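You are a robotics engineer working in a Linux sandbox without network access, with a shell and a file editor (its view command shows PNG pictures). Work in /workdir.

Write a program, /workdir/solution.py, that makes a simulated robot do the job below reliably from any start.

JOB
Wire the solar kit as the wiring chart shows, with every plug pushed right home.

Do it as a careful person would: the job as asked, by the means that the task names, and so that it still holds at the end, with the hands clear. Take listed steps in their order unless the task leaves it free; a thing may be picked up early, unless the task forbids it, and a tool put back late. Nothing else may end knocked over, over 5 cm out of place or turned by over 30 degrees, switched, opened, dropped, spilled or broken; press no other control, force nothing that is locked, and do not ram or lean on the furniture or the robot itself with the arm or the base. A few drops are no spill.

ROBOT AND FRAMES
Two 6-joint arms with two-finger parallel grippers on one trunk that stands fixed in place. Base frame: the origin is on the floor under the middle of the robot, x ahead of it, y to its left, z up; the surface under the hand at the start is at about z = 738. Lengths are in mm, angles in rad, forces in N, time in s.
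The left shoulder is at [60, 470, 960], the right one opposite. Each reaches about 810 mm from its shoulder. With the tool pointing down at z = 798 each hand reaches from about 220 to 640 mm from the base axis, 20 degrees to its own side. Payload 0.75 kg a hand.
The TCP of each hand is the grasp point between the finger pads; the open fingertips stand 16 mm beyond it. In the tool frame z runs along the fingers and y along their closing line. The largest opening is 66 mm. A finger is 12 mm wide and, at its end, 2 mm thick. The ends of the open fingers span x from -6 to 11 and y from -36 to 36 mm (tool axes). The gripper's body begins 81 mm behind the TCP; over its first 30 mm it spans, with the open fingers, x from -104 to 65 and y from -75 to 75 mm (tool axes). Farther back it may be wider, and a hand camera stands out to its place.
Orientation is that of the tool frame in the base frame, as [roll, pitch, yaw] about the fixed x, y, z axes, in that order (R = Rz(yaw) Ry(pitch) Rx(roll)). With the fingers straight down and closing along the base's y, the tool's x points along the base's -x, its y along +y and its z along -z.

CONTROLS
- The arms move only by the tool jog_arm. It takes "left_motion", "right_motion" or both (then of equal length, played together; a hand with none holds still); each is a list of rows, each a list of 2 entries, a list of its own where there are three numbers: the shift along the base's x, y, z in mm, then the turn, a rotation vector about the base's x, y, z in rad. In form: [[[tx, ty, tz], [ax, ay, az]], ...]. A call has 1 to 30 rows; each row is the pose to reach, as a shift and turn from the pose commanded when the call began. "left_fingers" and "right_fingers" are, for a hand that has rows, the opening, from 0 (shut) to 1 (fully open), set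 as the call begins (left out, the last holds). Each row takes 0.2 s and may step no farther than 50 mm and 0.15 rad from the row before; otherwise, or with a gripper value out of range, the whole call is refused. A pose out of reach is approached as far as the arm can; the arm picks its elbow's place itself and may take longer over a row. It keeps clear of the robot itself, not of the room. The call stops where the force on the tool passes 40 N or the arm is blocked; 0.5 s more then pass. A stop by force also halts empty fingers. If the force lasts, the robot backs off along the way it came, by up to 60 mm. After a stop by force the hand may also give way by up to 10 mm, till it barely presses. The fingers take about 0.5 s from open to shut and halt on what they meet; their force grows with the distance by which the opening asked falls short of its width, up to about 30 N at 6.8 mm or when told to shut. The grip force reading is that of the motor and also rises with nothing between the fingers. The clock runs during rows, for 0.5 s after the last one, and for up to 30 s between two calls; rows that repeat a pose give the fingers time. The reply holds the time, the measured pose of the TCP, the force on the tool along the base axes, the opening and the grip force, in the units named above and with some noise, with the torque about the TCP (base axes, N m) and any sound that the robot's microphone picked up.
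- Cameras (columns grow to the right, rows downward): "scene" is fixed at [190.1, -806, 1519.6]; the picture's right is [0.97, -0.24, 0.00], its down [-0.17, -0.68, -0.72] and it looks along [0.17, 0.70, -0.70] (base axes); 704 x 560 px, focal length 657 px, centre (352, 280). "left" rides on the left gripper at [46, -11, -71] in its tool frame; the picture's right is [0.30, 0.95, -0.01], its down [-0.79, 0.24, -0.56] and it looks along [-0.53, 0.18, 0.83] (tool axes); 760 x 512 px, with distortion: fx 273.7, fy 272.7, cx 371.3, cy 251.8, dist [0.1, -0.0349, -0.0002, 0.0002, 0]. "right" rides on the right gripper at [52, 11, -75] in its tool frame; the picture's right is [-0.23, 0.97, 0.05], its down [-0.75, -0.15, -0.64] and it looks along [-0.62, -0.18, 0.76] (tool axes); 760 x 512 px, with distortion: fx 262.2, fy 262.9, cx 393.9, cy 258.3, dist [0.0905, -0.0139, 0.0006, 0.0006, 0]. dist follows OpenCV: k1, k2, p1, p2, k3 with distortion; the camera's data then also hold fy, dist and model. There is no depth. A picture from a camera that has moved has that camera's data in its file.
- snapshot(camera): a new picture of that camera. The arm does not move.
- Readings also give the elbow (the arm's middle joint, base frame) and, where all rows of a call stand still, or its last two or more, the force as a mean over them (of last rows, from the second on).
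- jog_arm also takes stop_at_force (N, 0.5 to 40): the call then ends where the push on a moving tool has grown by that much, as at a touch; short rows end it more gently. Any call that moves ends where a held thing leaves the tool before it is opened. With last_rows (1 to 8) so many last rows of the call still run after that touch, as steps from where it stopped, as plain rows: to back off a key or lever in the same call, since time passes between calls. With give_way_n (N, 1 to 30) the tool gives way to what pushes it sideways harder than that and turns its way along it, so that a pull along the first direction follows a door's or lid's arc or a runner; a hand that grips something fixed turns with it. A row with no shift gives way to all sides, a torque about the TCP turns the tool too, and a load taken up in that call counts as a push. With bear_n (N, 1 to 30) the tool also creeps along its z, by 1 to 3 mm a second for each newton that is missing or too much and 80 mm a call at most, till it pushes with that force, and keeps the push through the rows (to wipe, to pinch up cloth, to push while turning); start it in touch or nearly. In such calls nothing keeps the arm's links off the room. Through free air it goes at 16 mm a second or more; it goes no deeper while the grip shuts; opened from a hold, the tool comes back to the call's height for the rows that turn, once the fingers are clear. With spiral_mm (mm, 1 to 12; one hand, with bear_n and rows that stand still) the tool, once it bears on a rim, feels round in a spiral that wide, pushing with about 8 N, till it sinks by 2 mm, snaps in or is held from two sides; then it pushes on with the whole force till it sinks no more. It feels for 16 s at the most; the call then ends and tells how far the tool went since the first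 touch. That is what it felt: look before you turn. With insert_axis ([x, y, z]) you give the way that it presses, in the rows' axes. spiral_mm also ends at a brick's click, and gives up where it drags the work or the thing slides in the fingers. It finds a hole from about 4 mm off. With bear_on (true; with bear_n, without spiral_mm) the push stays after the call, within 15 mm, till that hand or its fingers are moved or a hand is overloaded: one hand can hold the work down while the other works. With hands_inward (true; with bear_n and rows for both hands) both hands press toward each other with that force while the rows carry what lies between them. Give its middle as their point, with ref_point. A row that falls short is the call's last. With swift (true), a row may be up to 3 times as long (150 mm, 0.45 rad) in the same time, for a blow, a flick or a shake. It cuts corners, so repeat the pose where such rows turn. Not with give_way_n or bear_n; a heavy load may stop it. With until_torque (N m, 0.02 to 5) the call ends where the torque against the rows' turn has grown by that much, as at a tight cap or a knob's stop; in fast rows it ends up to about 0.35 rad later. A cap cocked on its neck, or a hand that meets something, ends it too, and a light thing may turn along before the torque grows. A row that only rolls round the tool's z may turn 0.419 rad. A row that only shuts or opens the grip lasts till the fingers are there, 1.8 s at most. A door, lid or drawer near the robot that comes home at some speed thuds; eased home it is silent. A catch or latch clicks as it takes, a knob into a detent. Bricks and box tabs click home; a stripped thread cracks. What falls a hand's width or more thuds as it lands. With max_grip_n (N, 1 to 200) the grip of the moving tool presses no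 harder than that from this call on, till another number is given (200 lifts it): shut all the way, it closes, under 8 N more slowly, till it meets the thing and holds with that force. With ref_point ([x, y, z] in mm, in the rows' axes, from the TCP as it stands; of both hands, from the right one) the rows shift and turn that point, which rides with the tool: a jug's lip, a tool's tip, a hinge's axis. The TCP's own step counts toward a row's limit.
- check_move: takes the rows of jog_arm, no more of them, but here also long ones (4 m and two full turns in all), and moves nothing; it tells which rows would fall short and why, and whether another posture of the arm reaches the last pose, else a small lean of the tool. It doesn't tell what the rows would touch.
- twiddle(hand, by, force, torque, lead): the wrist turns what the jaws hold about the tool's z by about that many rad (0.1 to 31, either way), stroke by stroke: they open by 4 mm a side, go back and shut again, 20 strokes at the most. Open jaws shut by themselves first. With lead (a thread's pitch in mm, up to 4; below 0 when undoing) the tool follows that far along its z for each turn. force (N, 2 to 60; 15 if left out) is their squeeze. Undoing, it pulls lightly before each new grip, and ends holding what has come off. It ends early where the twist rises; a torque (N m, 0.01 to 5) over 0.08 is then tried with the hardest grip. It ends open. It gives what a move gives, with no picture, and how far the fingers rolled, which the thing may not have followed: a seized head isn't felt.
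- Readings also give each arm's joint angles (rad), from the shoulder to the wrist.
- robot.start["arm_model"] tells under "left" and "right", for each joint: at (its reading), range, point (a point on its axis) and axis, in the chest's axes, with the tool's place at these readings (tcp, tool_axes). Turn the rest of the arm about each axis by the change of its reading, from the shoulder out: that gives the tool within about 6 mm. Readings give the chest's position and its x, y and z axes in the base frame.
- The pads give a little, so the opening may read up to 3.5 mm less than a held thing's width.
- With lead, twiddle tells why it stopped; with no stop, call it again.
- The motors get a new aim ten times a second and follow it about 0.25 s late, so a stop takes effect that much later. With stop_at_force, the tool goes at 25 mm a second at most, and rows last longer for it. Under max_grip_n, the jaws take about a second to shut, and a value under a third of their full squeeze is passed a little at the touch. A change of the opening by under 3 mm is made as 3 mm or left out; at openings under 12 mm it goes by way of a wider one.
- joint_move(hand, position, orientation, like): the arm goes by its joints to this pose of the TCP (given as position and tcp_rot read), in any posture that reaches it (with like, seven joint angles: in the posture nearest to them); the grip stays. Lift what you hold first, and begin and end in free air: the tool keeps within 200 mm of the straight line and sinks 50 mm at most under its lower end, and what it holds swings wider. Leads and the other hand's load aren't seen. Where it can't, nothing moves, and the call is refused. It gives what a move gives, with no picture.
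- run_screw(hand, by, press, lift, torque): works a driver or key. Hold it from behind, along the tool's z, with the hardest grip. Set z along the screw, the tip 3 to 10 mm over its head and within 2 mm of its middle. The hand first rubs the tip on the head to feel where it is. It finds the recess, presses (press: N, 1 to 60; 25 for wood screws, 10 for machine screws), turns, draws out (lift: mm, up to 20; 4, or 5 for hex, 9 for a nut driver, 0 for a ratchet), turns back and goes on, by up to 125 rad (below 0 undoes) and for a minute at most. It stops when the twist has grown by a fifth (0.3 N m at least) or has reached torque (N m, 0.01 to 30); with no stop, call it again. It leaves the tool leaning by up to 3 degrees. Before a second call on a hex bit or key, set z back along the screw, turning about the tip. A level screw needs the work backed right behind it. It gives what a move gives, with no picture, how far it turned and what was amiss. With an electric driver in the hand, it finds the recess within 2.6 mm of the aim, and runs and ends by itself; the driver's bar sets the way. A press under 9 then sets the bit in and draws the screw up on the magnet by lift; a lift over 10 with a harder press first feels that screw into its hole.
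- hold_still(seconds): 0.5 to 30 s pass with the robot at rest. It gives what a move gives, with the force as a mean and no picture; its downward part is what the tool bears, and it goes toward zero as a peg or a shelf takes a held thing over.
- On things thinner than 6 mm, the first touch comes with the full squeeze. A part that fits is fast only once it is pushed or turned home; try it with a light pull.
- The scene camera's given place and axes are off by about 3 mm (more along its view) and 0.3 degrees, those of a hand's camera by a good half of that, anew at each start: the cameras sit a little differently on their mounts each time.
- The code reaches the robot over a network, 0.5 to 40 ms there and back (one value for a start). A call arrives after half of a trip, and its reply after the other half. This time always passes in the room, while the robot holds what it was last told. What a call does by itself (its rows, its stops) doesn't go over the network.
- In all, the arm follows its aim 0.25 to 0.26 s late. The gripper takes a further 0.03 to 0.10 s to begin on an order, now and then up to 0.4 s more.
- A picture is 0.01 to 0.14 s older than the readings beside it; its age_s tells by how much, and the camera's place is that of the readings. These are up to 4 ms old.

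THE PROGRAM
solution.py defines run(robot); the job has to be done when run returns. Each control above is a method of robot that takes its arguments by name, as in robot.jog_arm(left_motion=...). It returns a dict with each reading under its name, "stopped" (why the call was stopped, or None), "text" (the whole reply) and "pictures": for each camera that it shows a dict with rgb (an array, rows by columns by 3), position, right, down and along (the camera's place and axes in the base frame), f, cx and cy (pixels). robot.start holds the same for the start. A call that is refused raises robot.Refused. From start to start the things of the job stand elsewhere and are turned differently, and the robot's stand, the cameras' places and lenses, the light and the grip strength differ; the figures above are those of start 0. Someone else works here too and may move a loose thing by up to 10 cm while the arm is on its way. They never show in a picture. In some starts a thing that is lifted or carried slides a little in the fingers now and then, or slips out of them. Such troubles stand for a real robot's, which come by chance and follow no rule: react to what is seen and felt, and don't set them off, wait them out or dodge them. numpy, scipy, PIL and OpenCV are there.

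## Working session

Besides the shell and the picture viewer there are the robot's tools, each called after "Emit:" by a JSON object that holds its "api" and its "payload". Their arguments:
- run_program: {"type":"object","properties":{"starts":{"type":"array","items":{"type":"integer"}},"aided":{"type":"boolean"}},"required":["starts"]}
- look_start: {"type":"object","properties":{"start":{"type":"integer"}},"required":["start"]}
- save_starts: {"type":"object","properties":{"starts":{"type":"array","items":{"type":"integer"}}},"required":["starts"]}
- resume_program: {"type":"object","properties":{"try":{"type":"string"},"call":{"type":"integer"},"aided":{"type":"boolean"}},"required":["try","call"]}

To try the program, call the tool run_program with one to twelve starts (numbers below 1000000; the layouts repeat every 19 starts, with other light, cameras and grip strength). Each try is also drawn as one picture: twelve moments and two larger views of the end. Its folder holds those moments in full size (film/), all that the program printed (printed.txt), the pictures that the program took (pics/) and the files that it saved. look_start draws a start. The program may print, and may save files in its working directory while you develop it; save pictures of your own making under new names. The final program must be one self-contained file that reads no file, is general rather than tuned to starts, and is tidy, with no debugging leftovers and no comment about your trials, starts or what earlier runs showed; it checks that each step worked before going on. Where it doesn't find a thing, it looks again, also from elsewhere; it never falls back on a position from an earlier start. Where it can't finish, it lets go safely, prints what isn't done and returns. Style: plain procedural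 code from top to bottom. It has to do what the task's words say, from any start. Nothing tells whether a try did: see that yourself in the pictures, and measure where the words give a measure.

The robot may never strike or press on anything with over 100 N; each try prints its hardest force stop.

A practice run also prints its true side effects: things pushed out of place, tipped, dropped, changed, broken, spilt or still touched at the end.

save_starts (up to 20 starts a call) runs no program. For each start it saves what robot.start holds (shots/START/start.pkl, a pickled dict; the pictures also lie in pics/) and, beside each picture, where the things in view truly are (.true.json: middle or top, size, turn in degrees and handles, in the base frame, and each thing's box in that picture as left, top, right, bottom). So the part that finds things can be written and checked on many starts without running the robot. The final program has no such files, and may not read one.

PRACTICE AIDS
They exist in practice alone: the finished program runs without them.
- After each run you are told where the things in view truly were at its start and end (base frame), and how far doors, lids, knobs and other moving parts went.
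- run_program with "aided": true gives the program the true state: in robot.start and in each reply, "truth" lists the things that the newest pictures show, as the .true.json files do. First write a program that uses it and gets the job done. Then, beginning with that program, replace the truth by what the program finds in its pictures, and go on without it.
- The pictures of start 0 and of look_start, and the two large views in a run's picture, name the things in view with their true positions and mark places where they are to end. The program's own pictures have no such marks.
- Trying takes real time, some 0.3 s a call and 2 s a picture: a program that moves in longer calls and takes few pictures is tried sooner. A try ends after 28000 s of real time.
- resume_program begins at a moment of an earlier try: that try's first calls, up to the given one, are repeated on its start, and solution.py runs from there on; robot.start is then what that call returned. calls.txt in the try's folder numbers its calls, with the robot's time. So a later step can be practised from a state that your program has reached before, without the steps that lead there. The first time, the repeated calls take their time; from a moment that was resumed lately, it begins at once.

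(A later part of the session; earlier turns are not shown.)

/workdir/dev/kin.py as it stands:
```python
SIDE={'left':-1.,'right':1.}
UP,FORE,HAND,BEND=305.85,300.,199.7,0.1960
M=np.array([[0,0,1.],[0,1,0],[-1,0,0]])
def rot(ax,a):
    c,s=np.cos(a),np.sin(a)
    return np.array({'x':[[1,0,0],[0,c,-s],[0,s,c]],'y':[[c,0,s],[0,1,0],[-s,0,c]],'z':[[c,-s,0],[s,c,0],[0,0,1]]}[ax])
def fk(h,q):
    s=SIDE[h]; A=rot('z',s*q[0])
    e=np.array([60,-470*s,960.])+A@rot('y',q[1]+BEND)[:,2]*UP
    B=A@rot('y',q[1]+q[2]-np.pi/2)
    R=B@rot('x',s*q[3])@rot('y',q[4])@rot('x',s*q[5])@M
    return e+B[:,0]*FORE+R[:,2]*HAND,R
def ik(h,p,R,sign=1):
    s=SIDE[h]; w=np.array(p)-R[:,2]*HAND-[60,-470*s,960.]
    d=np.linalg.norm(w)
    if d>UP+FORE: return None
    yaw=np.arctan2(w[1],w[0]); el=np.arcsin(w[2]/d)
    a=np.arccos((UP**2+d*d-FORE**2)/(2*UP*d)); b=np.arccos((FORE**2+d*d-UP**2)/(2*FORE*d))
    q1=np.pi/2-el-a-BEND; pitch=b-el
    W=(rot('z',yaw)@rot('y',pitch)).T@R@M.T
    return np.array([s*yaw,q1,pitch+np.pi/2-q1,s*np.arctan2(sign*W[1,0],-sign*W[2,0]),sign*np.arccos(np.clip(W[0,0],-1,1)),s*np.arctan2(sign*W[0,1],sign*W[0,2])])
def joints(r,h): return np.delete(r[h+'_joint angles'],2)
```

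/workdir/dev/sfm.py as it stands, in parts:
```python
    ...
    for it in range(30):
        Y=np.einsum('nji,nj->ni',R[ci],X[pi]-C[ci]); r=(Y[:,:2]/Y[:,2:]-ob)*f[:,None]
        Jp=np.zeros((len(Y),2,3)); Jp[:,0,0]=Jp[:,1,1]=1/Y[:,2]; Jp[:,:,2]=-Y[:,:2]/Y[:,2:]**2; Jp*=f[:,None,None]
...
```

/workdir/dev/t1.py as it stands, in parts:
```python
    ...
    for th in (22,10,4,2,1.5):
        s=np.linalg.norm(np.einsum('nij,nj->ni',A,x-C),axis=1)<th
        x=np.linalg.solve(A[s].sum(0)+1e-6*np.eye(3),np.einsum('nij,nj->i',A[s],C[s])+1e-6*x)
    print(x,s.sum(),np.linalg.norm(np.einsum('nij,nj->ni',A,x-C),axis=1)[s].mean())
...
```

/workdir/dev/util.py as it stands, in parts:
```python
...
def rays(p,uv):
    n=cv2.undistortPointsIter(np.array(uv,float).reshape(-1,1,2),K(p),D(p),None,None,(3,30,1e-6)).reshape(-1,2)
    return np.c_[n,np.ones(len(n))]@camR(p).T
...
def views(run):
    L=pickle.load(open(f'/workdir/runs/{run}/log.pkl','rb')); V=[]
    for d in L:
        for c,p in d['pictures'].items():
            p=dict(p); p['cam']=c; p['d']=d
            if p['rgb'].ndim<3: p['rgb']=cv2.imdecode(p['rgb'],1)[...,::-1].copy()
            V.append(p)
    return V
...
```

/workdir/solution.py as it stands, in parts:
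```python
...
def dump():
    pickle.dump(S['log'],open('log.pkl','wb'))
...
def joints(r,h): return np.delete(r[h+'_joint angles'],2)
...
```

View /workdir/v/a.jpg

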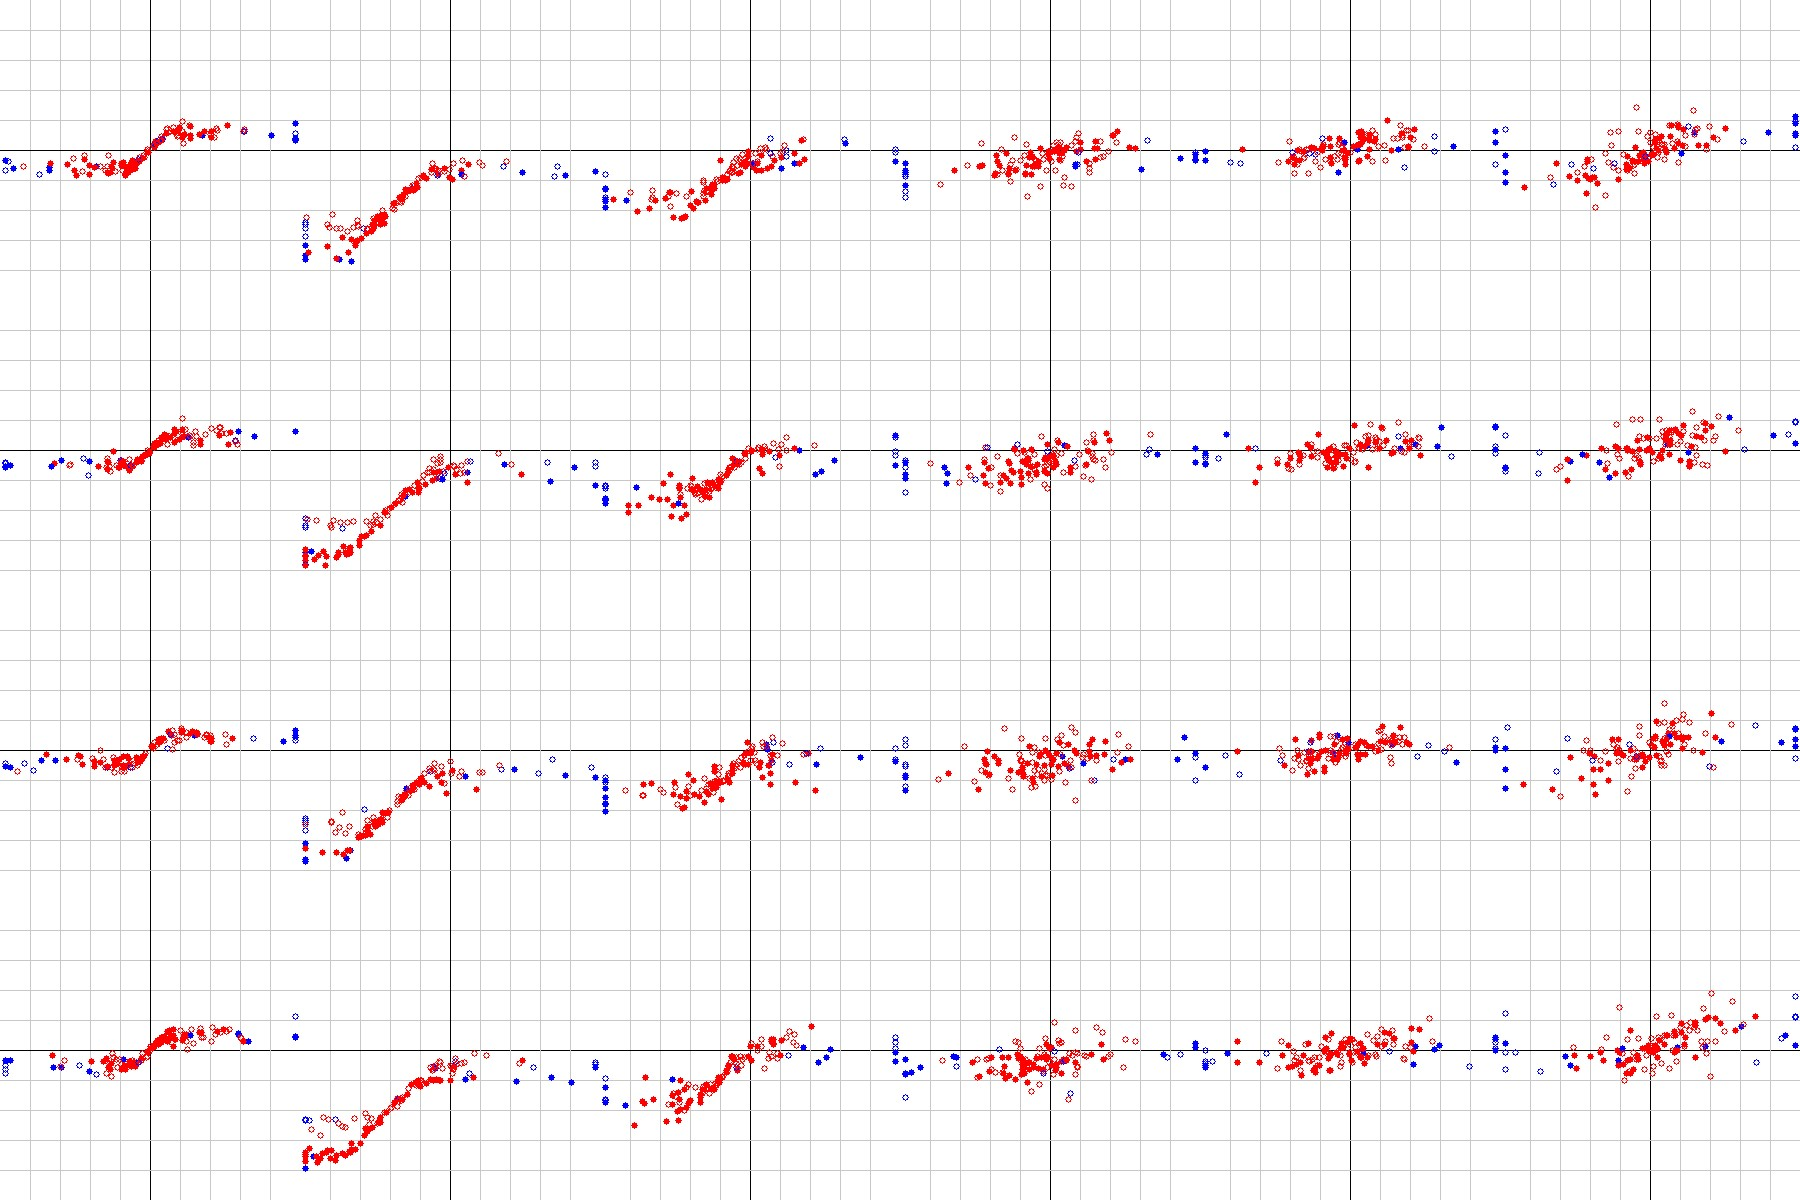

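View /workdir/v/b.jpg

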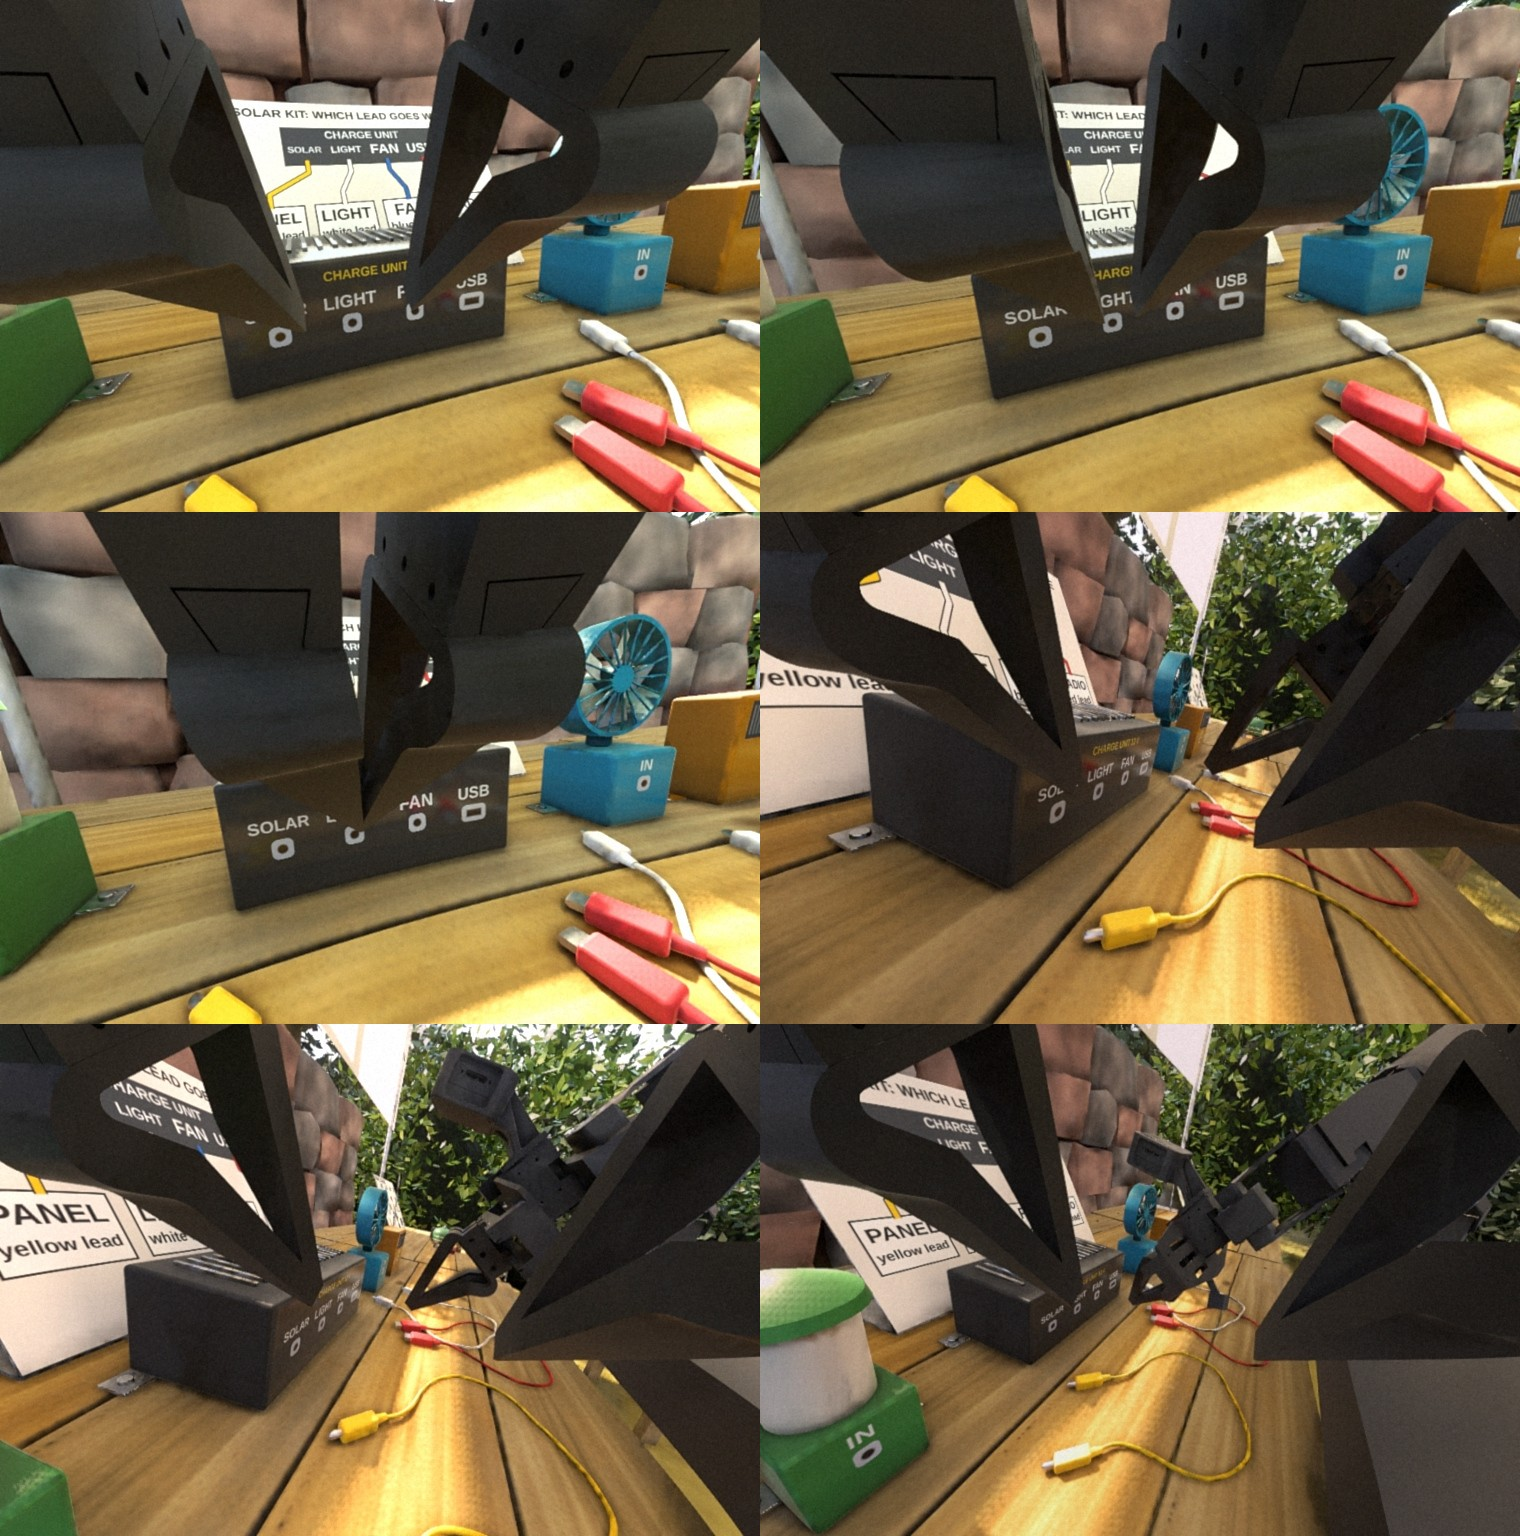

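```bash
cd /workdir; df -h . /tmp | cat; cd dev; cat > t3.py <<'EOF'
from util import *
V=views('007_start0')[3:8]
def tri(obs,s):
    A=np.zeros((3,3));b=np.zeros(3)
    for i,(u,w) in obs:
        v=V[i]; d=v['d']; R=Ro.from_euler('xyz',d['right_tcp_rot']).as_matrix()
        r=R.T@rays(v,[(759-u,511-w)])[0]; r/=np.linalg.norm(r); c=R.T@(v['position']-d['right_position'])-[0,s*d['right_width']/2,0]
        P=np.eye(3)-np.outer(r,r);A+=P;b+=P@c
    return np.linalg.solve(A,b)
print('tip',tri([(1,(408,307)),(3,(1137-760,312)),(4,(364,825-512))],-1))
print('top',tri([(1,(457,40)),(3,(1164-760,42)),(4,(376,554-512))],-1))
print('bulge in',tri([(1,(582,108)),(3,(1253-760,124)),(4,(442,641-512))],-1))
print('bulge out',tri([(1,(703,99)),(3,(1378-760,110)),(4,(572,627-512))],-1))
print('bulge out L',tri([(3,(844-760,145)),(4,(168,657-512))],1))
print('knee',tri([(1,(215,290)),(3,(1030-760,272)),(4,(290,790-512))],1))
# lag bands
for run in ('007_start0','007_start2'):
  Dd=pickle.load(open(f'../runs/{run}/id.pkl','rb'))
  for k in range(4):
    E=Dd[k*60:k*60+60]; dq=np.array([e[5]-e[4] for e in E]); lag=np.array([e[3]-e[5] for e in E])
    q=np.mean([e[5] for e in E],0);p,R=fk(E[0][0],q)
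    print(q.round(2),np.array([np.median(lag[dq[:,j]>.006,j]) for j in range(6)]).round(4)*1000,np.array([np.median(lag[dq[:,j]<-.006,j]) for j in range(6)]).round(4)*1000)
EOF
python3 t3.py
```

```text
Filesystem      Size  Used Avail Use% Mounted on
/dev/vda        252G  1.7G   80G   2% /
/dev/vda        252G  1.7G   80G   2% /
tip [ 0.311 -5.055 30.449]
top [-24.066  -9.932 -56.906]
bulge in [ 19.637  -7.296 -58.457]
bulge out [ 20.504 -25.374 -58.792]
bulge out L [ 23.995  23.102 -60.376]
knee [  3.888  19.234 -10.849]
[ 1.11  0.65  1.44 -0.82  0.93  1.56] [ 5.  -7.9 -4.6 -0.5  1.   4.3] [ -5.8 -33.2 -16.7  -6.2   0.   -9.2]
[ 0.93  0.21  2.14 -1.05  0.62  1.76] [ 5.3 -5.4 -0.6 -3.4  2.4  3.3] [ -5.5 -25.8 -14.6  -4.8  -1.6  -3.6]
[ 1.13  0.63  1.43 -0.81  0.91  1.58] [ 4.6 -8.2 -3.5 -4.3  0.7  1.8] [ -4.3 -35.5 -16.   -5.9  -1.1  -0.7]
[ 0.93  0.22  2.13 -1.06  0.62  1.77] [ 5.3 -5.1 -0.3 -3.2  1.3  2.9] [ -5.2 -24.1 -12.6  -4.   -1.9  -0.9]
[ 1.11  0.65  1.44 -0.82  0.93  1.56] [ 4.9 -9.1 -5.2 -2.1  1.9  3.9] [ -4.1 -34.1 -12.1  -6.9  -0.7  -2.3]
[ 0.94  0.21  2.14 -1.05  0.62  1.76] [ 4.2 -7.5 -1.8 -6.6  1.9 -2.3] [ -4.4 -24.2 -13.6  -3.5  -1.8   0.6]
[ 1.13  0.63  1.43 -0.81  0.92  1.58] [ 5.  -9.7 -0.4 -3.5  1.3  4.9] [ -4.1 -35.1 -16.4  -3.   -1.9  -1.9]
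[ 0.93  0.22  2.13 -1.06  0.63  1.77] [ 4.4 -4.9  0.5 -2.3  1.1  2.7] [ -5.  -23.4 -15.4  -3.7  -2.5   0.8]
```

```bash
cd /workdir/dev; mkdir -p parts; cat > parts/10_base.py <<'EOF'
"""Wires the solar kit: each lead goes from its socket on the charge unit to its device."""
import cv2
import numpy as np
from scipy import ndimage, sparse
from scipy.optimize import least_squares
from scipy.sparse.csgraph import connected_components
from scipy.spatial.transform import Rotation

# The arms. An arm's error has 6 joint offsets, 3 link lengths, the mount's pose and the camera's pose.
SIDE = {'left': 1.0, 'right': -1.0}
OTHER = {'left': 'right', 'right': 'left'}
LINKS = np.array([305.85, 300.0, 199.7])
ELBOW_SET = 0.196
WRIST_TO_TOOL = np.array([[0, 0, 1.0], [0, 1, 0], [-1, 0, 0]])
JOINT_LOW = np.array([-2.9, -1.0, 0.45, -2.85, -1.65, -2.85])
JOINT_HIGH = np.array([2.9, 1.19, 2.9, 2.85, 2.0, 2.85])
ERROR_SPREAD = np.r_[0.01, 0.015, 0.015, 0.05, 0.04, 0.05, [2.0] * 3, [0.008] * 3, [5.0] * 3, [0.004] * 3, [2.0] * 3]
NO_ERROR = np.zeros(len(ERROR_SPREAD))

state = {}


# ---------------------------------------------------------------- geometry

def frame(rotation=None, place=(0, 0, 0)):
    out = np.eye(4)
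    if rotation is not None:
        out[:3, :3] = rotation
    out[:3, 3] = place
    return out


def shift(x=0.0, y=0.0, z=0.0):
    return frame(None, (x, y, z))


def turn(axis, angle):
    out = np.eye(4)
    i, j = {'x': (1, 2), 'y': (2, 0), 'z': (0, 1)}[axis]
    out[i, i] = out[j, j] = np.cos(angle)
    out[j, i] = np.sin(angle)
    out[i, j] = -out[j, i]
    return out


def nudge(six):
    return frame(cv2.Rodrigues(np.array(six[:3], float))[0], six[3:6])


def inverse(pose):
    return frame(pose[:3, :3].T, -pose[:3, :3].T @ pose[:3, 3])


def apply(pose, points):
    return np.asarray(points, float) @ pose[:3, :3].T + pose[:3, 3]


def gap(new, old):
    """The turn (a rotation vector) and the shift that lead from one pose to another."""
    return np.r_[Rotation.from_matrix(new[:3, :3] @ old[:3, :3].T).as_rotvec(), new[:3, 3] - old[:3, 3]]


def length(vectors):
    return np.linalg.norm(vectors, axis=-1)


def unit(vectors):
    return vectors / np.maximum(length(vectors), 1e-9)[..., None]


def shoulder(hand, error):
    return shift(60, 470 * SIDE[hand], 960) @ nudge(error[9:15])


def forward(hand, joints, error=NO_ERROR):
    q, s, links = joints + error[:6], -SIDE[hand], LINKS + error[6:9]
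    return (shoulder(hand, error) @ turn('z', s * q[0]) @ turn('y', q[1] + ELBOW_SET) @ shift(z=links[0])
            @ turn('y', q[2] - ELBOW_SET - np.pi / 2) @ shift(links[1]) @ turn('x', s * q[3]) @ turn('y', q[4])
            @ turn('x', s * q[5]) @ shift(links[2]) @ frame(WRIST_TO_TOOL))


def backward(hand, pose, bend, error=NO_ERROR):
    """The joint angles for a tool pose, with the wrist bent down (1) or up (-1)."""
    s, (upper, fore, wrist) = -SIDE[hand], LINKS + error[6:9]
    local = inverse(shoulder(hand, error)) @ pose @ shift(z=-wrist)
    far = length(local[:3, 3])
    yaw, rise = np.arctan2(local[1, 3], local[0, 3]), np.arcsin(local[2, 3] / far)
    lean = np.pi / 2 - rise - ELBOW_SET - np.arccos(min((upper ** 2 + far ** 2 - fore ** 2) / (2 * upper * far), 1))
    dip = np.arccos(min((fore ** 2 + far ** 2 - upper ** 2) / (2 * fore * far), 1)) - rise
    w = (turn('y', -dip) @ turn('z', -yaw) @ local)[:3, :3] @ WRIST_TO_TOOL.T
    return np.array([s * yaw, lean, dip + np.pi / 2 - lean, s * np.arctan2(bend * w[1, 0], -bend * w[2, 0]),
                     bend * np.arccos(np.clip(w[0, 0], -1, 1)), s * np.arctan2(bend * w[0, 1], bend * w[0, 2])]) - error[:6]


def tool_at(x, y, z, yaw, tilt):
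    """A tool pose, with the fingers tilted forward from straight down; angles in degrees."""
    return shift(x, y, z) @ turn('z', np.radians(yaw)) @ turn('y', np.pi - np.radians(tilt))


# ---------------------------------------------------------------- moving

def call(name, **arguments):
    reply = getattr(state['robot'], name)(**arguments)
    state['now'] = reply
    return reply


def joints_now(hand):
    return np.delete(state['now'][hand + '_joint angles'], 2)


def pose_read(hand):
    now = state['now']
    return frame(Rotation.from_euler('xyz', now[hand + '_tcp_rot']).as_matrix(), now[hand + '_position'])


def corrected(hand, joints, read, error):
    return forward(hand, joints, error) @ inverse(forward(hand, joints)) @ read


def pose_now(hand):
    """Where the tool truly is, in the work frame."""
    return state['work'] @ corrected(hand, joints_now(hand), pose_read(hand), state['error'][hand])


def joints_for(hand, pose, bend=None):
    bend = bend or (1 if joints_now(hand)[4] + state['error'][hand][4] > 0 else -1)
    return backward(hand, inverse(state['work']) @ pose, bend, state['error'][hand])


def lag_band(joints):
    """How far the command has to lead a joint that falls and one that rises, for friction and weight."""
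    load = np.sin(joints[1] + ELBOW_SET)
    return (np.array([-4.8, -12.5 - 30 * load, -15, -6, -2, -3]) / 1000,
            np.array([4.8, -2 - 9 * load, -1.5, -1.5, 2, 4]) / 1000)


def send(commands, **options):
    """Plays lists of commanded tool poses, given by hand."""
    for hand, poses in commands.items():
        steps = [gap(pose, state['command'][hand]) for pose in poses]
        options[hand + '_motion'] = [[step[3:].tolist(), step[:3].tolist()] for step in steps]
    reply = call('jog_arm', **options)
    for hand, poses in commands.items():
        state['command'][hand] = poses[-1]
    return reply


def swing(hand, joints):
    """Goes to these joint angles in one move, after which the commanded pose is known exactly."""
    aim = joints + np.mean(lag_band(joints), 0)
    pose = forward(hand, aim)
    reply = call('joint_move', hand=hand, position=pose[:3, 3].tolist(), like=np.insert(aim, 2, 0).tolist(),
                 orientation=Rotation.from_matrix(pose[:3, :3]).as_euler('xyz').tolist())
    state['command'][hand] = pose
    return reply


def set_fingers(hand, width, rows=2):
    return send({hand: [state['command'][hand]] * rows}, **{hand + '_fingers': width / 66})


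EOF
cat > parts/20_survey.py <<'EOF'
# ---------------------------------------------------------------- pictures

def camera_read(picture):
    axes = np.array([picture['right'], picture['down'], picture['along']]).T
    return frame(Rotation.from_matrix(axes).as_matrix(), picture['position'])


def look(hand):
    picture = state['robot'].snapshot(camera=hand)['pictures'][hand]
    view = {'hand': hand, 'rgb': np.ascontiguousarray(picture['rgb']), 'joints': joints_now(hand),
            'read': camera_read(picture) @ inverse(state['camera'][hand]), 'width': state['now'][hand + '_width'],
            'focal': np.array([picture['f'], picture.get('fy', picture['f'])]),
            'centre': np.array([picture['cx'], picture['cy']]) - 0.5,
            'dist': np.array(picture.get('dist', np.zeros(5)), float)}
    place_view(view)
    return view


def place_view(view):
    hand = view['hand']
    error = state['error'][hand]
    view['tool'] = state['work'] @ corrected(hand, view['joints'], view['read'], error)
    view['pose'] = view['tool'] @ state['camera'][hand] @ nudge(error[15:])


def project(view, points):
    """The pixels of points in the work frame; those behind or far beside the camera land outside the picture."""
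    local = apply(inverse(view['pose']), points)
    depth = np.maximum(local[..., 2], np.maximum(length(local[..., :2]) / 1.9, 1e-6))
    x, y = local[..., 0] / depth, local[..., 1] / depth
    k1, k2, p1, p2, k3 = view['dist']
    r = x * x + y * y
    bulge = (1 + r * (k1 + r * (k2 + r * k3))) * np.where(depth > local[..., 2], 3, 1)
    flat = np.stack([x * bulge + 2 * p1 * x * y + p2 * (r + 2 * x * x), y * bulge + p1 * (r + 2 * y * y) + 2 * p2 * x * y], -1)
    return flat * view['focal'] + view['centre']


def undistort(view, pixels):
    flat = ((np.reshape(pixels, (-1, 2)) - view['centre']) / view['focal'])[:, None]
    if not len(flat):
        return np.zeros((0, 2))
    return cv2.undistortPointsIter(flat, np.eye(3), view['dist'], None, None, (3, 30, 1e-7))[:, 0]


def sight_lines(view, pixels):
    flat = undistort(view, pixels)
    return unit(np.c_[flat, np.ones(len(flat))]) @ view['pose'][:3, :3].T


def crossing(eyes, lines):
    """The point nearest to some lines of sight, and how well they fix it."""
    across = np.eye(3) - lines[:, :, None] * lines[:, None]
    total = across.sum(0)
    return np.linalg.solve(total + 1e-9 * np.eye(3), np.einsum('nij,nj->i', across, eyes)), np.linalg.eigvalsh(total)[0]


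# ---------------------------------------------------------------- calibrating the arms

def link_features(views):
    """Matches features between all pictures. Gives the picture, the place and the track of each sighting."""
    for i, a in enumerate(views):
        if 'links' in a:
            continue
        grey = cv2.cvtColor(a['rgb'], cv2.COLOR_RGB2GRAY)
        keys, marks = cv2.SIFT_create(2000, contrastThreshold=0.012).detectAndCompute(grey, None)
        a['pixels'] = np.array([key.pt for key in keys]) - 0.25
        a['flat'] = undistort(a, a['pixels'])
        a['marks'] = np.sqrt(marks / marks.sum(1, keepdims=True))
        a['links'] = []
        for j, b in enumerate(views[:i]):
            likeness = a['marks'] @ b['marks'].T
            best = np.argpartition(-likeness, 1, axis=1)[:, :2]
            apart = np.sqrt(np.maximum(2 - 2 * np.take_along_axis(likeness, best, 1), 0))
            mine = np.flatnonzero((apart[:, 0] < 0.78 * apart[:, 1]) & (likeness.argmax(0)[best[:, 0]] == np.arange(len(best)))
                                  & (length(a['pixels'] - b['pixels'][best[:, 0]]) > 4))
            if len(mine) >= 15:
                _, fits = cv2.findEssentialMat(a['flat'][mine], b['flat'][best[mine, 0]], np.eye(3), cv2.RANSAC, 0.999, 0.004)
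                if fits is not None and fits.sum() >= 15:
                    mine = mine[fits.ravel() > 0]
                    a['links'].append((j, mine, best[mine, 0]))
    first = np.cumsum([0] + [len(view['flat']) for view in views])
    ends = np.hstack([[first[i] + mine, first[j] + theirs] for i, a in enumerate(views) for j, mine, theirs in a['links']])
    _, track = connected_components(sparse.coo_matrix((np.ones(ends.shape[1]), ends), (first[-1],) * 2), False)
    keep = np.bincount(track)[track] >= 3
    owner = np.repeat(np.arange(len(views)), np.diff(first))
    return owner[keep], np.vstack([view['flat'] for view in views])[keep], track[keep]


def triangulate(poses, owner, flat, track):
    """Gives the points of the sound tracks, and for each sighting the number of its point or -1."""
    lines = np.einsum('nij,nj->ni', poses[owner, :3, :3], unit(np.c_[flat, np.ones(len(flat))]))
    eyes = poses[owner, :3, 3]
    points, number = [], np.full(len(track), -1)
    for name in np.unique(track):
        mine = np.flatnonzero(track == name)
        point, firmness = crossing(eyes[mine], lines[mine])
        far = length(point - eyes[mine])
        if (firmness > 0.015 and 40 < far.min() and far.max() < 2000 and len(set(owner[mine])) == len(mine)
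                and length(unit(point - eyes[mine]) - lines[mine]).max() < 0.15):
            number[mine] = len(points)
            points.append(point)
    return np.array(points), number


def calibrate(views):
    """Fits both arms' errors so that all pictures agree (a bundle adjustment). Gives the points seen."""
    def camera_pose(view, error):
        return corrected(view['hand'], view['joints'], view['read'], error) @ state['camera'][view['hand']] @ nudge(error[15:])

    def all_poses():
        poses = np.array([camera_pose(view, errors[arm]) for view, arm in zip(views, arms)])
        poses[:, :3, :3] = Rotation.from_rotvec(rests[:, :3]).as_matrix() @ poses[:, :3, :3]
        poses[:, :3, 3] += rests[:, 3:]
        return poses

    def blocks(values, columns, count):
        shape = (values.shape[1] * len(values), values.shape[2] * count)
        return sparse.bsr_matrix((values, columns, np.arange(len(values) + 1)), shape=shape).tocsr()

    size = len(ERROR_SPREAD)
    arms = [list(SIDE).index(view['hand']) for view in views]
    unknown = np.r_[state['error']['left'], state['error']['right'], np.zeros(6 * len(views))]
    errors, rests = unknown[:2 * size].reshape(2, size), unknown[2 * size:].reshape(-1, 6)
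    prior = (0.5 / np.r_[ERROR_SPREAD, ERROR_SPREAD, ([0.0012] * 3 + [0.3] * 3) * len(views)]) ** 2
    owner, flat, track = link_features(views)
    points, number = triangulate(all_poses(), owner, flat, track)
    owner, flat, number = owner[number >= 0], flat[number >= 0], number[number >= 0]
    focal = np.array([view['focal'][0] for view in views])[owner, None]
    chain = np.c_[np.zeros((6 * len(views), 2 * size)), np.eye(6 * len(views))]
    for step in range(24):
        if step % 8 == 0:
            for i, (view, arm) in enumerate(zip(views, arms)):
                here = camera_pose(view, errors[arm])
                slopes = [gap(camera_pose(view, errors[arm] + tiny), here) for tiny in 1e-5 * np.eye(size)]
                chain[6 * i:6 * i + 6, arm * size:(arm + 1) * size] = 1e5 * np.array(slopes).T
        poses = all_poses()[owner]
        offset = points[number] - poses[:, :3, 3]
        local = np.einsum('nji,nj->ni', poses[:, :3, :3], offset)
        depth = np.maximum(local[:, 2:], 20)
        miss = (local[:, :2] / depth - flat) * focal
        weight = (1 + (length(miss) / max(0.7, 20 * 0.7 ** step)) ** 2)[:, None] ** -0.5
        axes = poses[:, :3, :3].transpose(0, 2, 1)
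        slope = (axes[:, :2] - (local[:, :2] / depth)[:, :, None] * axes[:, 2:]) * (weight * focal / depth)[:, :, None]
        by_pose = blocks(np.concatenate([np.cross(slope, offset[:, None]), -slope], 2), owner, len(views))
        by_point = blocks(slope, number, len(points))
        firmness = np.tile(1e-5 * np.eye(3), (len(points), 1, 1))
        np.add.at(firmness, number, slope.transpose(0, 2, 1) @ slope)
        slack = blocks(np.linalg.inv(firmness), np.arange(len(points)), len(points))
        coupling, rest = by_pose.T @ by_point, (miss * weight).ravel()
        normal = chain.T @ (by_pose.T @ by_pose - coupling @ slack @ coupling.T).toarray() @ chain + np.diag(prior)
        pull = chain.T @ (by_pose.T @ rest - coupling @ (slack @ (by_point.T @ rest))) + prior * unknown
        change = -np.linalg.solve(normal, pull)
        unknown += change
        points -= (slack @ (by_point.T @ rest + coupling.T @ (chain @ change))).reshape(-1, 3)
    state['error'] = {hand: errors[arm].copy() for arm, hand in enumerate(SIDE)}
    for view in views:
        place_view(view)
    sound = np.bincount(number, length(miss) < 1) >= np.maximum(3, 0.75 * np.bincount(number))
    return apply(state['work'], points[sound])


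# ---------------------------------------------------------------- finding the table and the sockets

def find_rings(view):
    """The pixels of the pale rings with a dark middle that mark the sockets."""
    grey = cv2.resize(view['rgb'].min(2), None, fx=3, fy=3, interpolation=cv2.INTER_CUBIC)
    grey = cv2.GaussianBlur(grey, (0, 0), 1.2)
    hits = []
    for level in np.geomspace(30, 240, 26):
        outlines, family = cv2.findContours((grey > level).astype(np.uint8), cv2.RETR_CCOMP, cv2.CHAIN_APPROX_NONE)
        for outline, (_, _, child, parent) in zip(outlines, family[0] if outlines else []):
            if parent >= 0 or child < 0 or family[0][child][0] >= 0 or not 50 < len(outline) < 900:
                continue
            ring, hole = cv2.moments(outline), cv2.moments(outlines[child])
            if 0.07 * ring['m00'] < hole['m00'] < 0.4 * ring['m00'] and ring['m00'] > 0.93 * cv2.contourArea(cv2.convexHull(outline)):
                middle, inner = (np.array([m['m10'], m['m01']]) / m['m00'] for m in (ring, hole))
                if length(middle - inner) < 0.06 * ring['m00'] ** 0.5:
                    hits.append(np.r_[(middle - 1) / 3, ring['m00'] / 9])
    hits, rings = np.reshape(hits, (-1, 3)), []
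    while len(hits):
        same = length(hits[:, :2] - hits[0, :2]) < 2.5
        if same.sum() >= 2:
            rings.append(np.median(hits[same], 0))
        hits = hits[~same]
    return np.reshape(rings, (-1, 3))


def level_on_table(points, views):
    """Moves the work frame so that the table's top is at z = 0."""
    base = apply(inverse(state['work']), points)
    points = points[(abs(points[:, 2]) < 40) & (base[:, 0] > 220) & (base[:, 0] < 800) & (abs(base[:, 1]) < 750)]
    terms = np.c_[points[:, :2], np.ones(len(points))]
    plane = np.array([0, 0, max(points[:, 2], key=lambda z: np.sum(abs(points[:, 2] - z) < 3))])
    for spread in (4, 3, 2, 2, 1.5, 1.5, 1, 1, 1):
        weight = 1 / (1 + ((terms @ plane - points[:, 2]) / spread) ** 2)
        plane = np.linalg.lstsq(terms * weight[:, None], points[:, 2] * weight, rcond=None)[0]
    move_work_frame(nudge([plane[1], -plane[0], 0, 0, 0, plane[2]]), views)


def move_work_frame(new, views):
    state['work'] = inverse(new) @ state['work']
    for view in views:
        place_view(view)


def find_sockets(views):
    """The rings that several pictures show in one row above the table, from left to right."""
    for view in views:
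        if 'rings' not in view:
            view['rings'] = find_rings(view)
    eyes = np.array([view['pose'][:3, 3] for view in views for _ in view['rings']]).reshape(-1, 3)
    lines = np.vstack([sight_lines(view, view['rings'][:, :2]) for view in views])
    found = []
    for i, j in zip(*np.triu_indices(len(eyes), 1)):
        point, firmness = crossing(eyes[[i, j]], lines[[i, j]])
        if firmness > 0.01 and abs(point[2] - SOCKET_HEIGHT) < 8:
            agree = length(np.cross(point - eyes, lines)) < 1.0 + 0.003 * length(point - eyes)
            if agree[i] and agree[j]:
                found.append((agree.sum(), crossing(eyes[agree], lines[agree])[0], agree))
    points, used = [], np.zeros(len(eyes), bool)
    for _, point, agree in sorted(found, key=lambda item: -item[0]):
        if (agree & ~used).sum() >= 2 and all(length(point - other) > 25 for other in points):
            points.append(point)
            used |= agree
    points = np.reshape(points, (-1, 3))
    rows = [points[length(np.cross(points - a, unit(b - a))) < 6] for i, a in enumerate(points) for b in points[:i]]
    row = max(rows, key=len, default=points)
    return row[np.argsort(-row[:, 1])]


def update_map(views):
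    """Calibrates, and lays the work frame on the table with its y along the sockets and its x into them."""
    level_on_table(calibrate(views), views)
    row = find_sockets(views)
    if len(row) >= 3:
        slope, start = np.polyfit(row[:, 1], row[:, 0], 1)
        new = shift(start) @ turn('z', -np.arctan(slope))
        move_work_frame(new, views)
        row = apply(inverse(new), row)
    return row


EOF
sed -i 's/^state = {}/SOCKET_HEIGHT = 38.0\n\nstate = {}/' parts/10_base.py
cat > harness.py <<'EOF'


# ---- development harness
import pickle as _pickle, traceback as _tb
np.set_printoptions(precision=2, suppress=True, linewidth=200)
_run = run
class _Rec:
    def __init__(s, robot):
        s.r = robot; s.start = robot.start; s.Refused = robot.Refused; s.log = []; s.add('start', {}, robot.start)
    def add(s, n, a, r):
        d = dict(r); d['pictures'] = {c: {k: v for k, v in p.items() if k != 'rgb'} for c, p in r.get('pictures', {}).items()}
        s.log.append((n, a, d))
        if 'truth' in r and r.get('pictures'): s.truth = r['truth']
    def __getattr__(s, n):
        def f(**a):
            try: r = getattr(s.r, n)(**a)
            except s.Refused as e:
                s.log.append((n, a, str(e))); print('REFUSED', n, e); raise
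            s.add(n, a, r)
            extra = [l for l in r['text'].split('\n') if not l.startswith(('left_', 'right_', 'chest', 'time', 'taken')) and 'joints allow' not in l]
            if extra and n != 'check_move': print('   #%d' % (len(s.log) - 1), extra)
            return r
        return f
def run(robot):
    rec = _Rec(robot)
    try: _run(rec)
    except Exception: print(_tb.format_exc())
    finally:
        _pickle.dump(rec.log, open('log.pkl', 'wb'))
        _pickle.dump({k: v for k, v in state.items() if k in ('error', 'work', 'camera', 'sockets', 'command', 'dbg', 'tips', 'plugged')}, open('state.pkl', 'wb'))
EOF
cat > exp1.py <<'EOF'
def run(robot):
    state.update(robot=robot, now=robot.start, command={}, work=shift(z=-738), error={hand: NO_ERROR for hand in SIDE})
    state['camera'] = {hand: inverse(pose_read(hand)) @ camera_read(robot.start['pictures'][hand]) for hand in SIDE}
    views=[]
    def visit(hand,pose,bend):
        q=joints_for(hand,pose,bend)
        if (q<JOINT_LOW).any() or (q>JOINT_HIGH).any(): print('skip',hand,pose[:3,3],q); return
        try: swing(hand,q)
        except robot.Refused: return
        views.append(look(hand))
    for hand in SIDE: visit(hand,tool_at(310,SIDE[hand]*480,270,0,5),1)
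    for hand,s in SIDE.items():
        for x,y,z,yaw,tilt in [(320,330,260,0,10),(320,180,250,-25,5),(330,40,250,0,10),(350,30,160,-30,35),(340,150,160,15,35),(330,330,170,-40,25),(320,450,200,10,10)]:
            visit(hand,tool_at(x,s*y,z,s*yaw,tilt),1)
    row=update_map(views); print(len(row),state['now']['time'])
    mid=apply(state['work'],[330,0,738])[1]
    for hand,s in SIDE.items():
        for x,y,z,yaw,tilt,bend in [(-110,240,110,-30,30,1),(-110,30,90,0,40,1),(-110,130,90,10,45,1),(-100,150,90,-10,45,-1),(-100,280,90,0,50,-1),(-100,420,100,0,50,-1)]:
            visit(hand,tool_at(x,mid+s*y,z,s*yaw,tilt),bend)
        visit(hand,state['work']@tool_at(310,s*480,1000,0,15),1)
    row=update_map(views); state['sockets']=row
    print(len(row),row[:,0],np.diff(row[:,1]),row[:,2],state['now']['time'])
EOF
cat parts/10_base.py parts/20_survey.py exp1.py harness.py > ../solution.py
cat > t4.py <<'EOF'
import util,time
exec(open('../solution.py').read())
V=[v for v in util.views('005_start0') if v['cam']!='scene']
class R:
    def snapshot(s,camera): return {'pictures':{camera:cur}}
state.update(robot=R(),now=V[0]['d'],work=shift(z=-738), error={hand: NO_ERROR for hand in SIDE})
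state['camera']={v['cam']:inverse(pose_read(v['cam']))@camera_read(v) for v in V[:2]}
vs=[]
for cur in V[::2]:
    state['now']=cur['d']; vs.append(look(cur['cam']))
t=time.time(); print(update_map(vs),time.time()-t); print(state['error'],inverse(state['work']))
EOF
python3 t4.py
```

```text
[[   0.06  320.75   40.47]
 [   0.11  160.84   39.98]
 [  -0.09  -14.24   39.92]
 [   0.    -64.31   39.89]
 [  -0.18 -114.33   40.07]
 [  -0.05 -164.32   39.92]
 [   0.02 -339.55   39.8 ]
 [   0.12 -499.68   39.63]] 40.03011679649353
{'left': array([-0.  ,  0.  , -0.01,  0.02, -0.03,  0.01, -0.68,  0.02, -0.28, -0.  , -0.  ,  0.  , -1.12,  1.69,  0.88, -0.  ,  0.  ,  0.  ,  0.46, -2.12, -1.79]), 'right': array([-0.01, -0.01, -0.01,  0.02,  0.  , -0.07, -0.18, -0.39, -0.24, -0.  ,  0.  , -0.  ,  1.12, -1.69, -0.88,  0.  ,  0.  ,  0.  ,  0.45, -0.06, -0.4 ])} [[  1.    -0.08  -0.01 488.12]
 [  0.08   1.     0.     0.01]
 [  0.01  -0.     1.   740.99]
 [  0.     0.     0.     1.  ]]
```

```bash
cd /workdir/dev; sed -i 's/SOCKET_HEIGHT = 38.0/SOCKET_HEIGHT = 40.0/' parts/10_base.py; cat parts/10_base.py parts/20_survey.py exp1.py harness.py > ../solution.py
```

```text
(no output)
```

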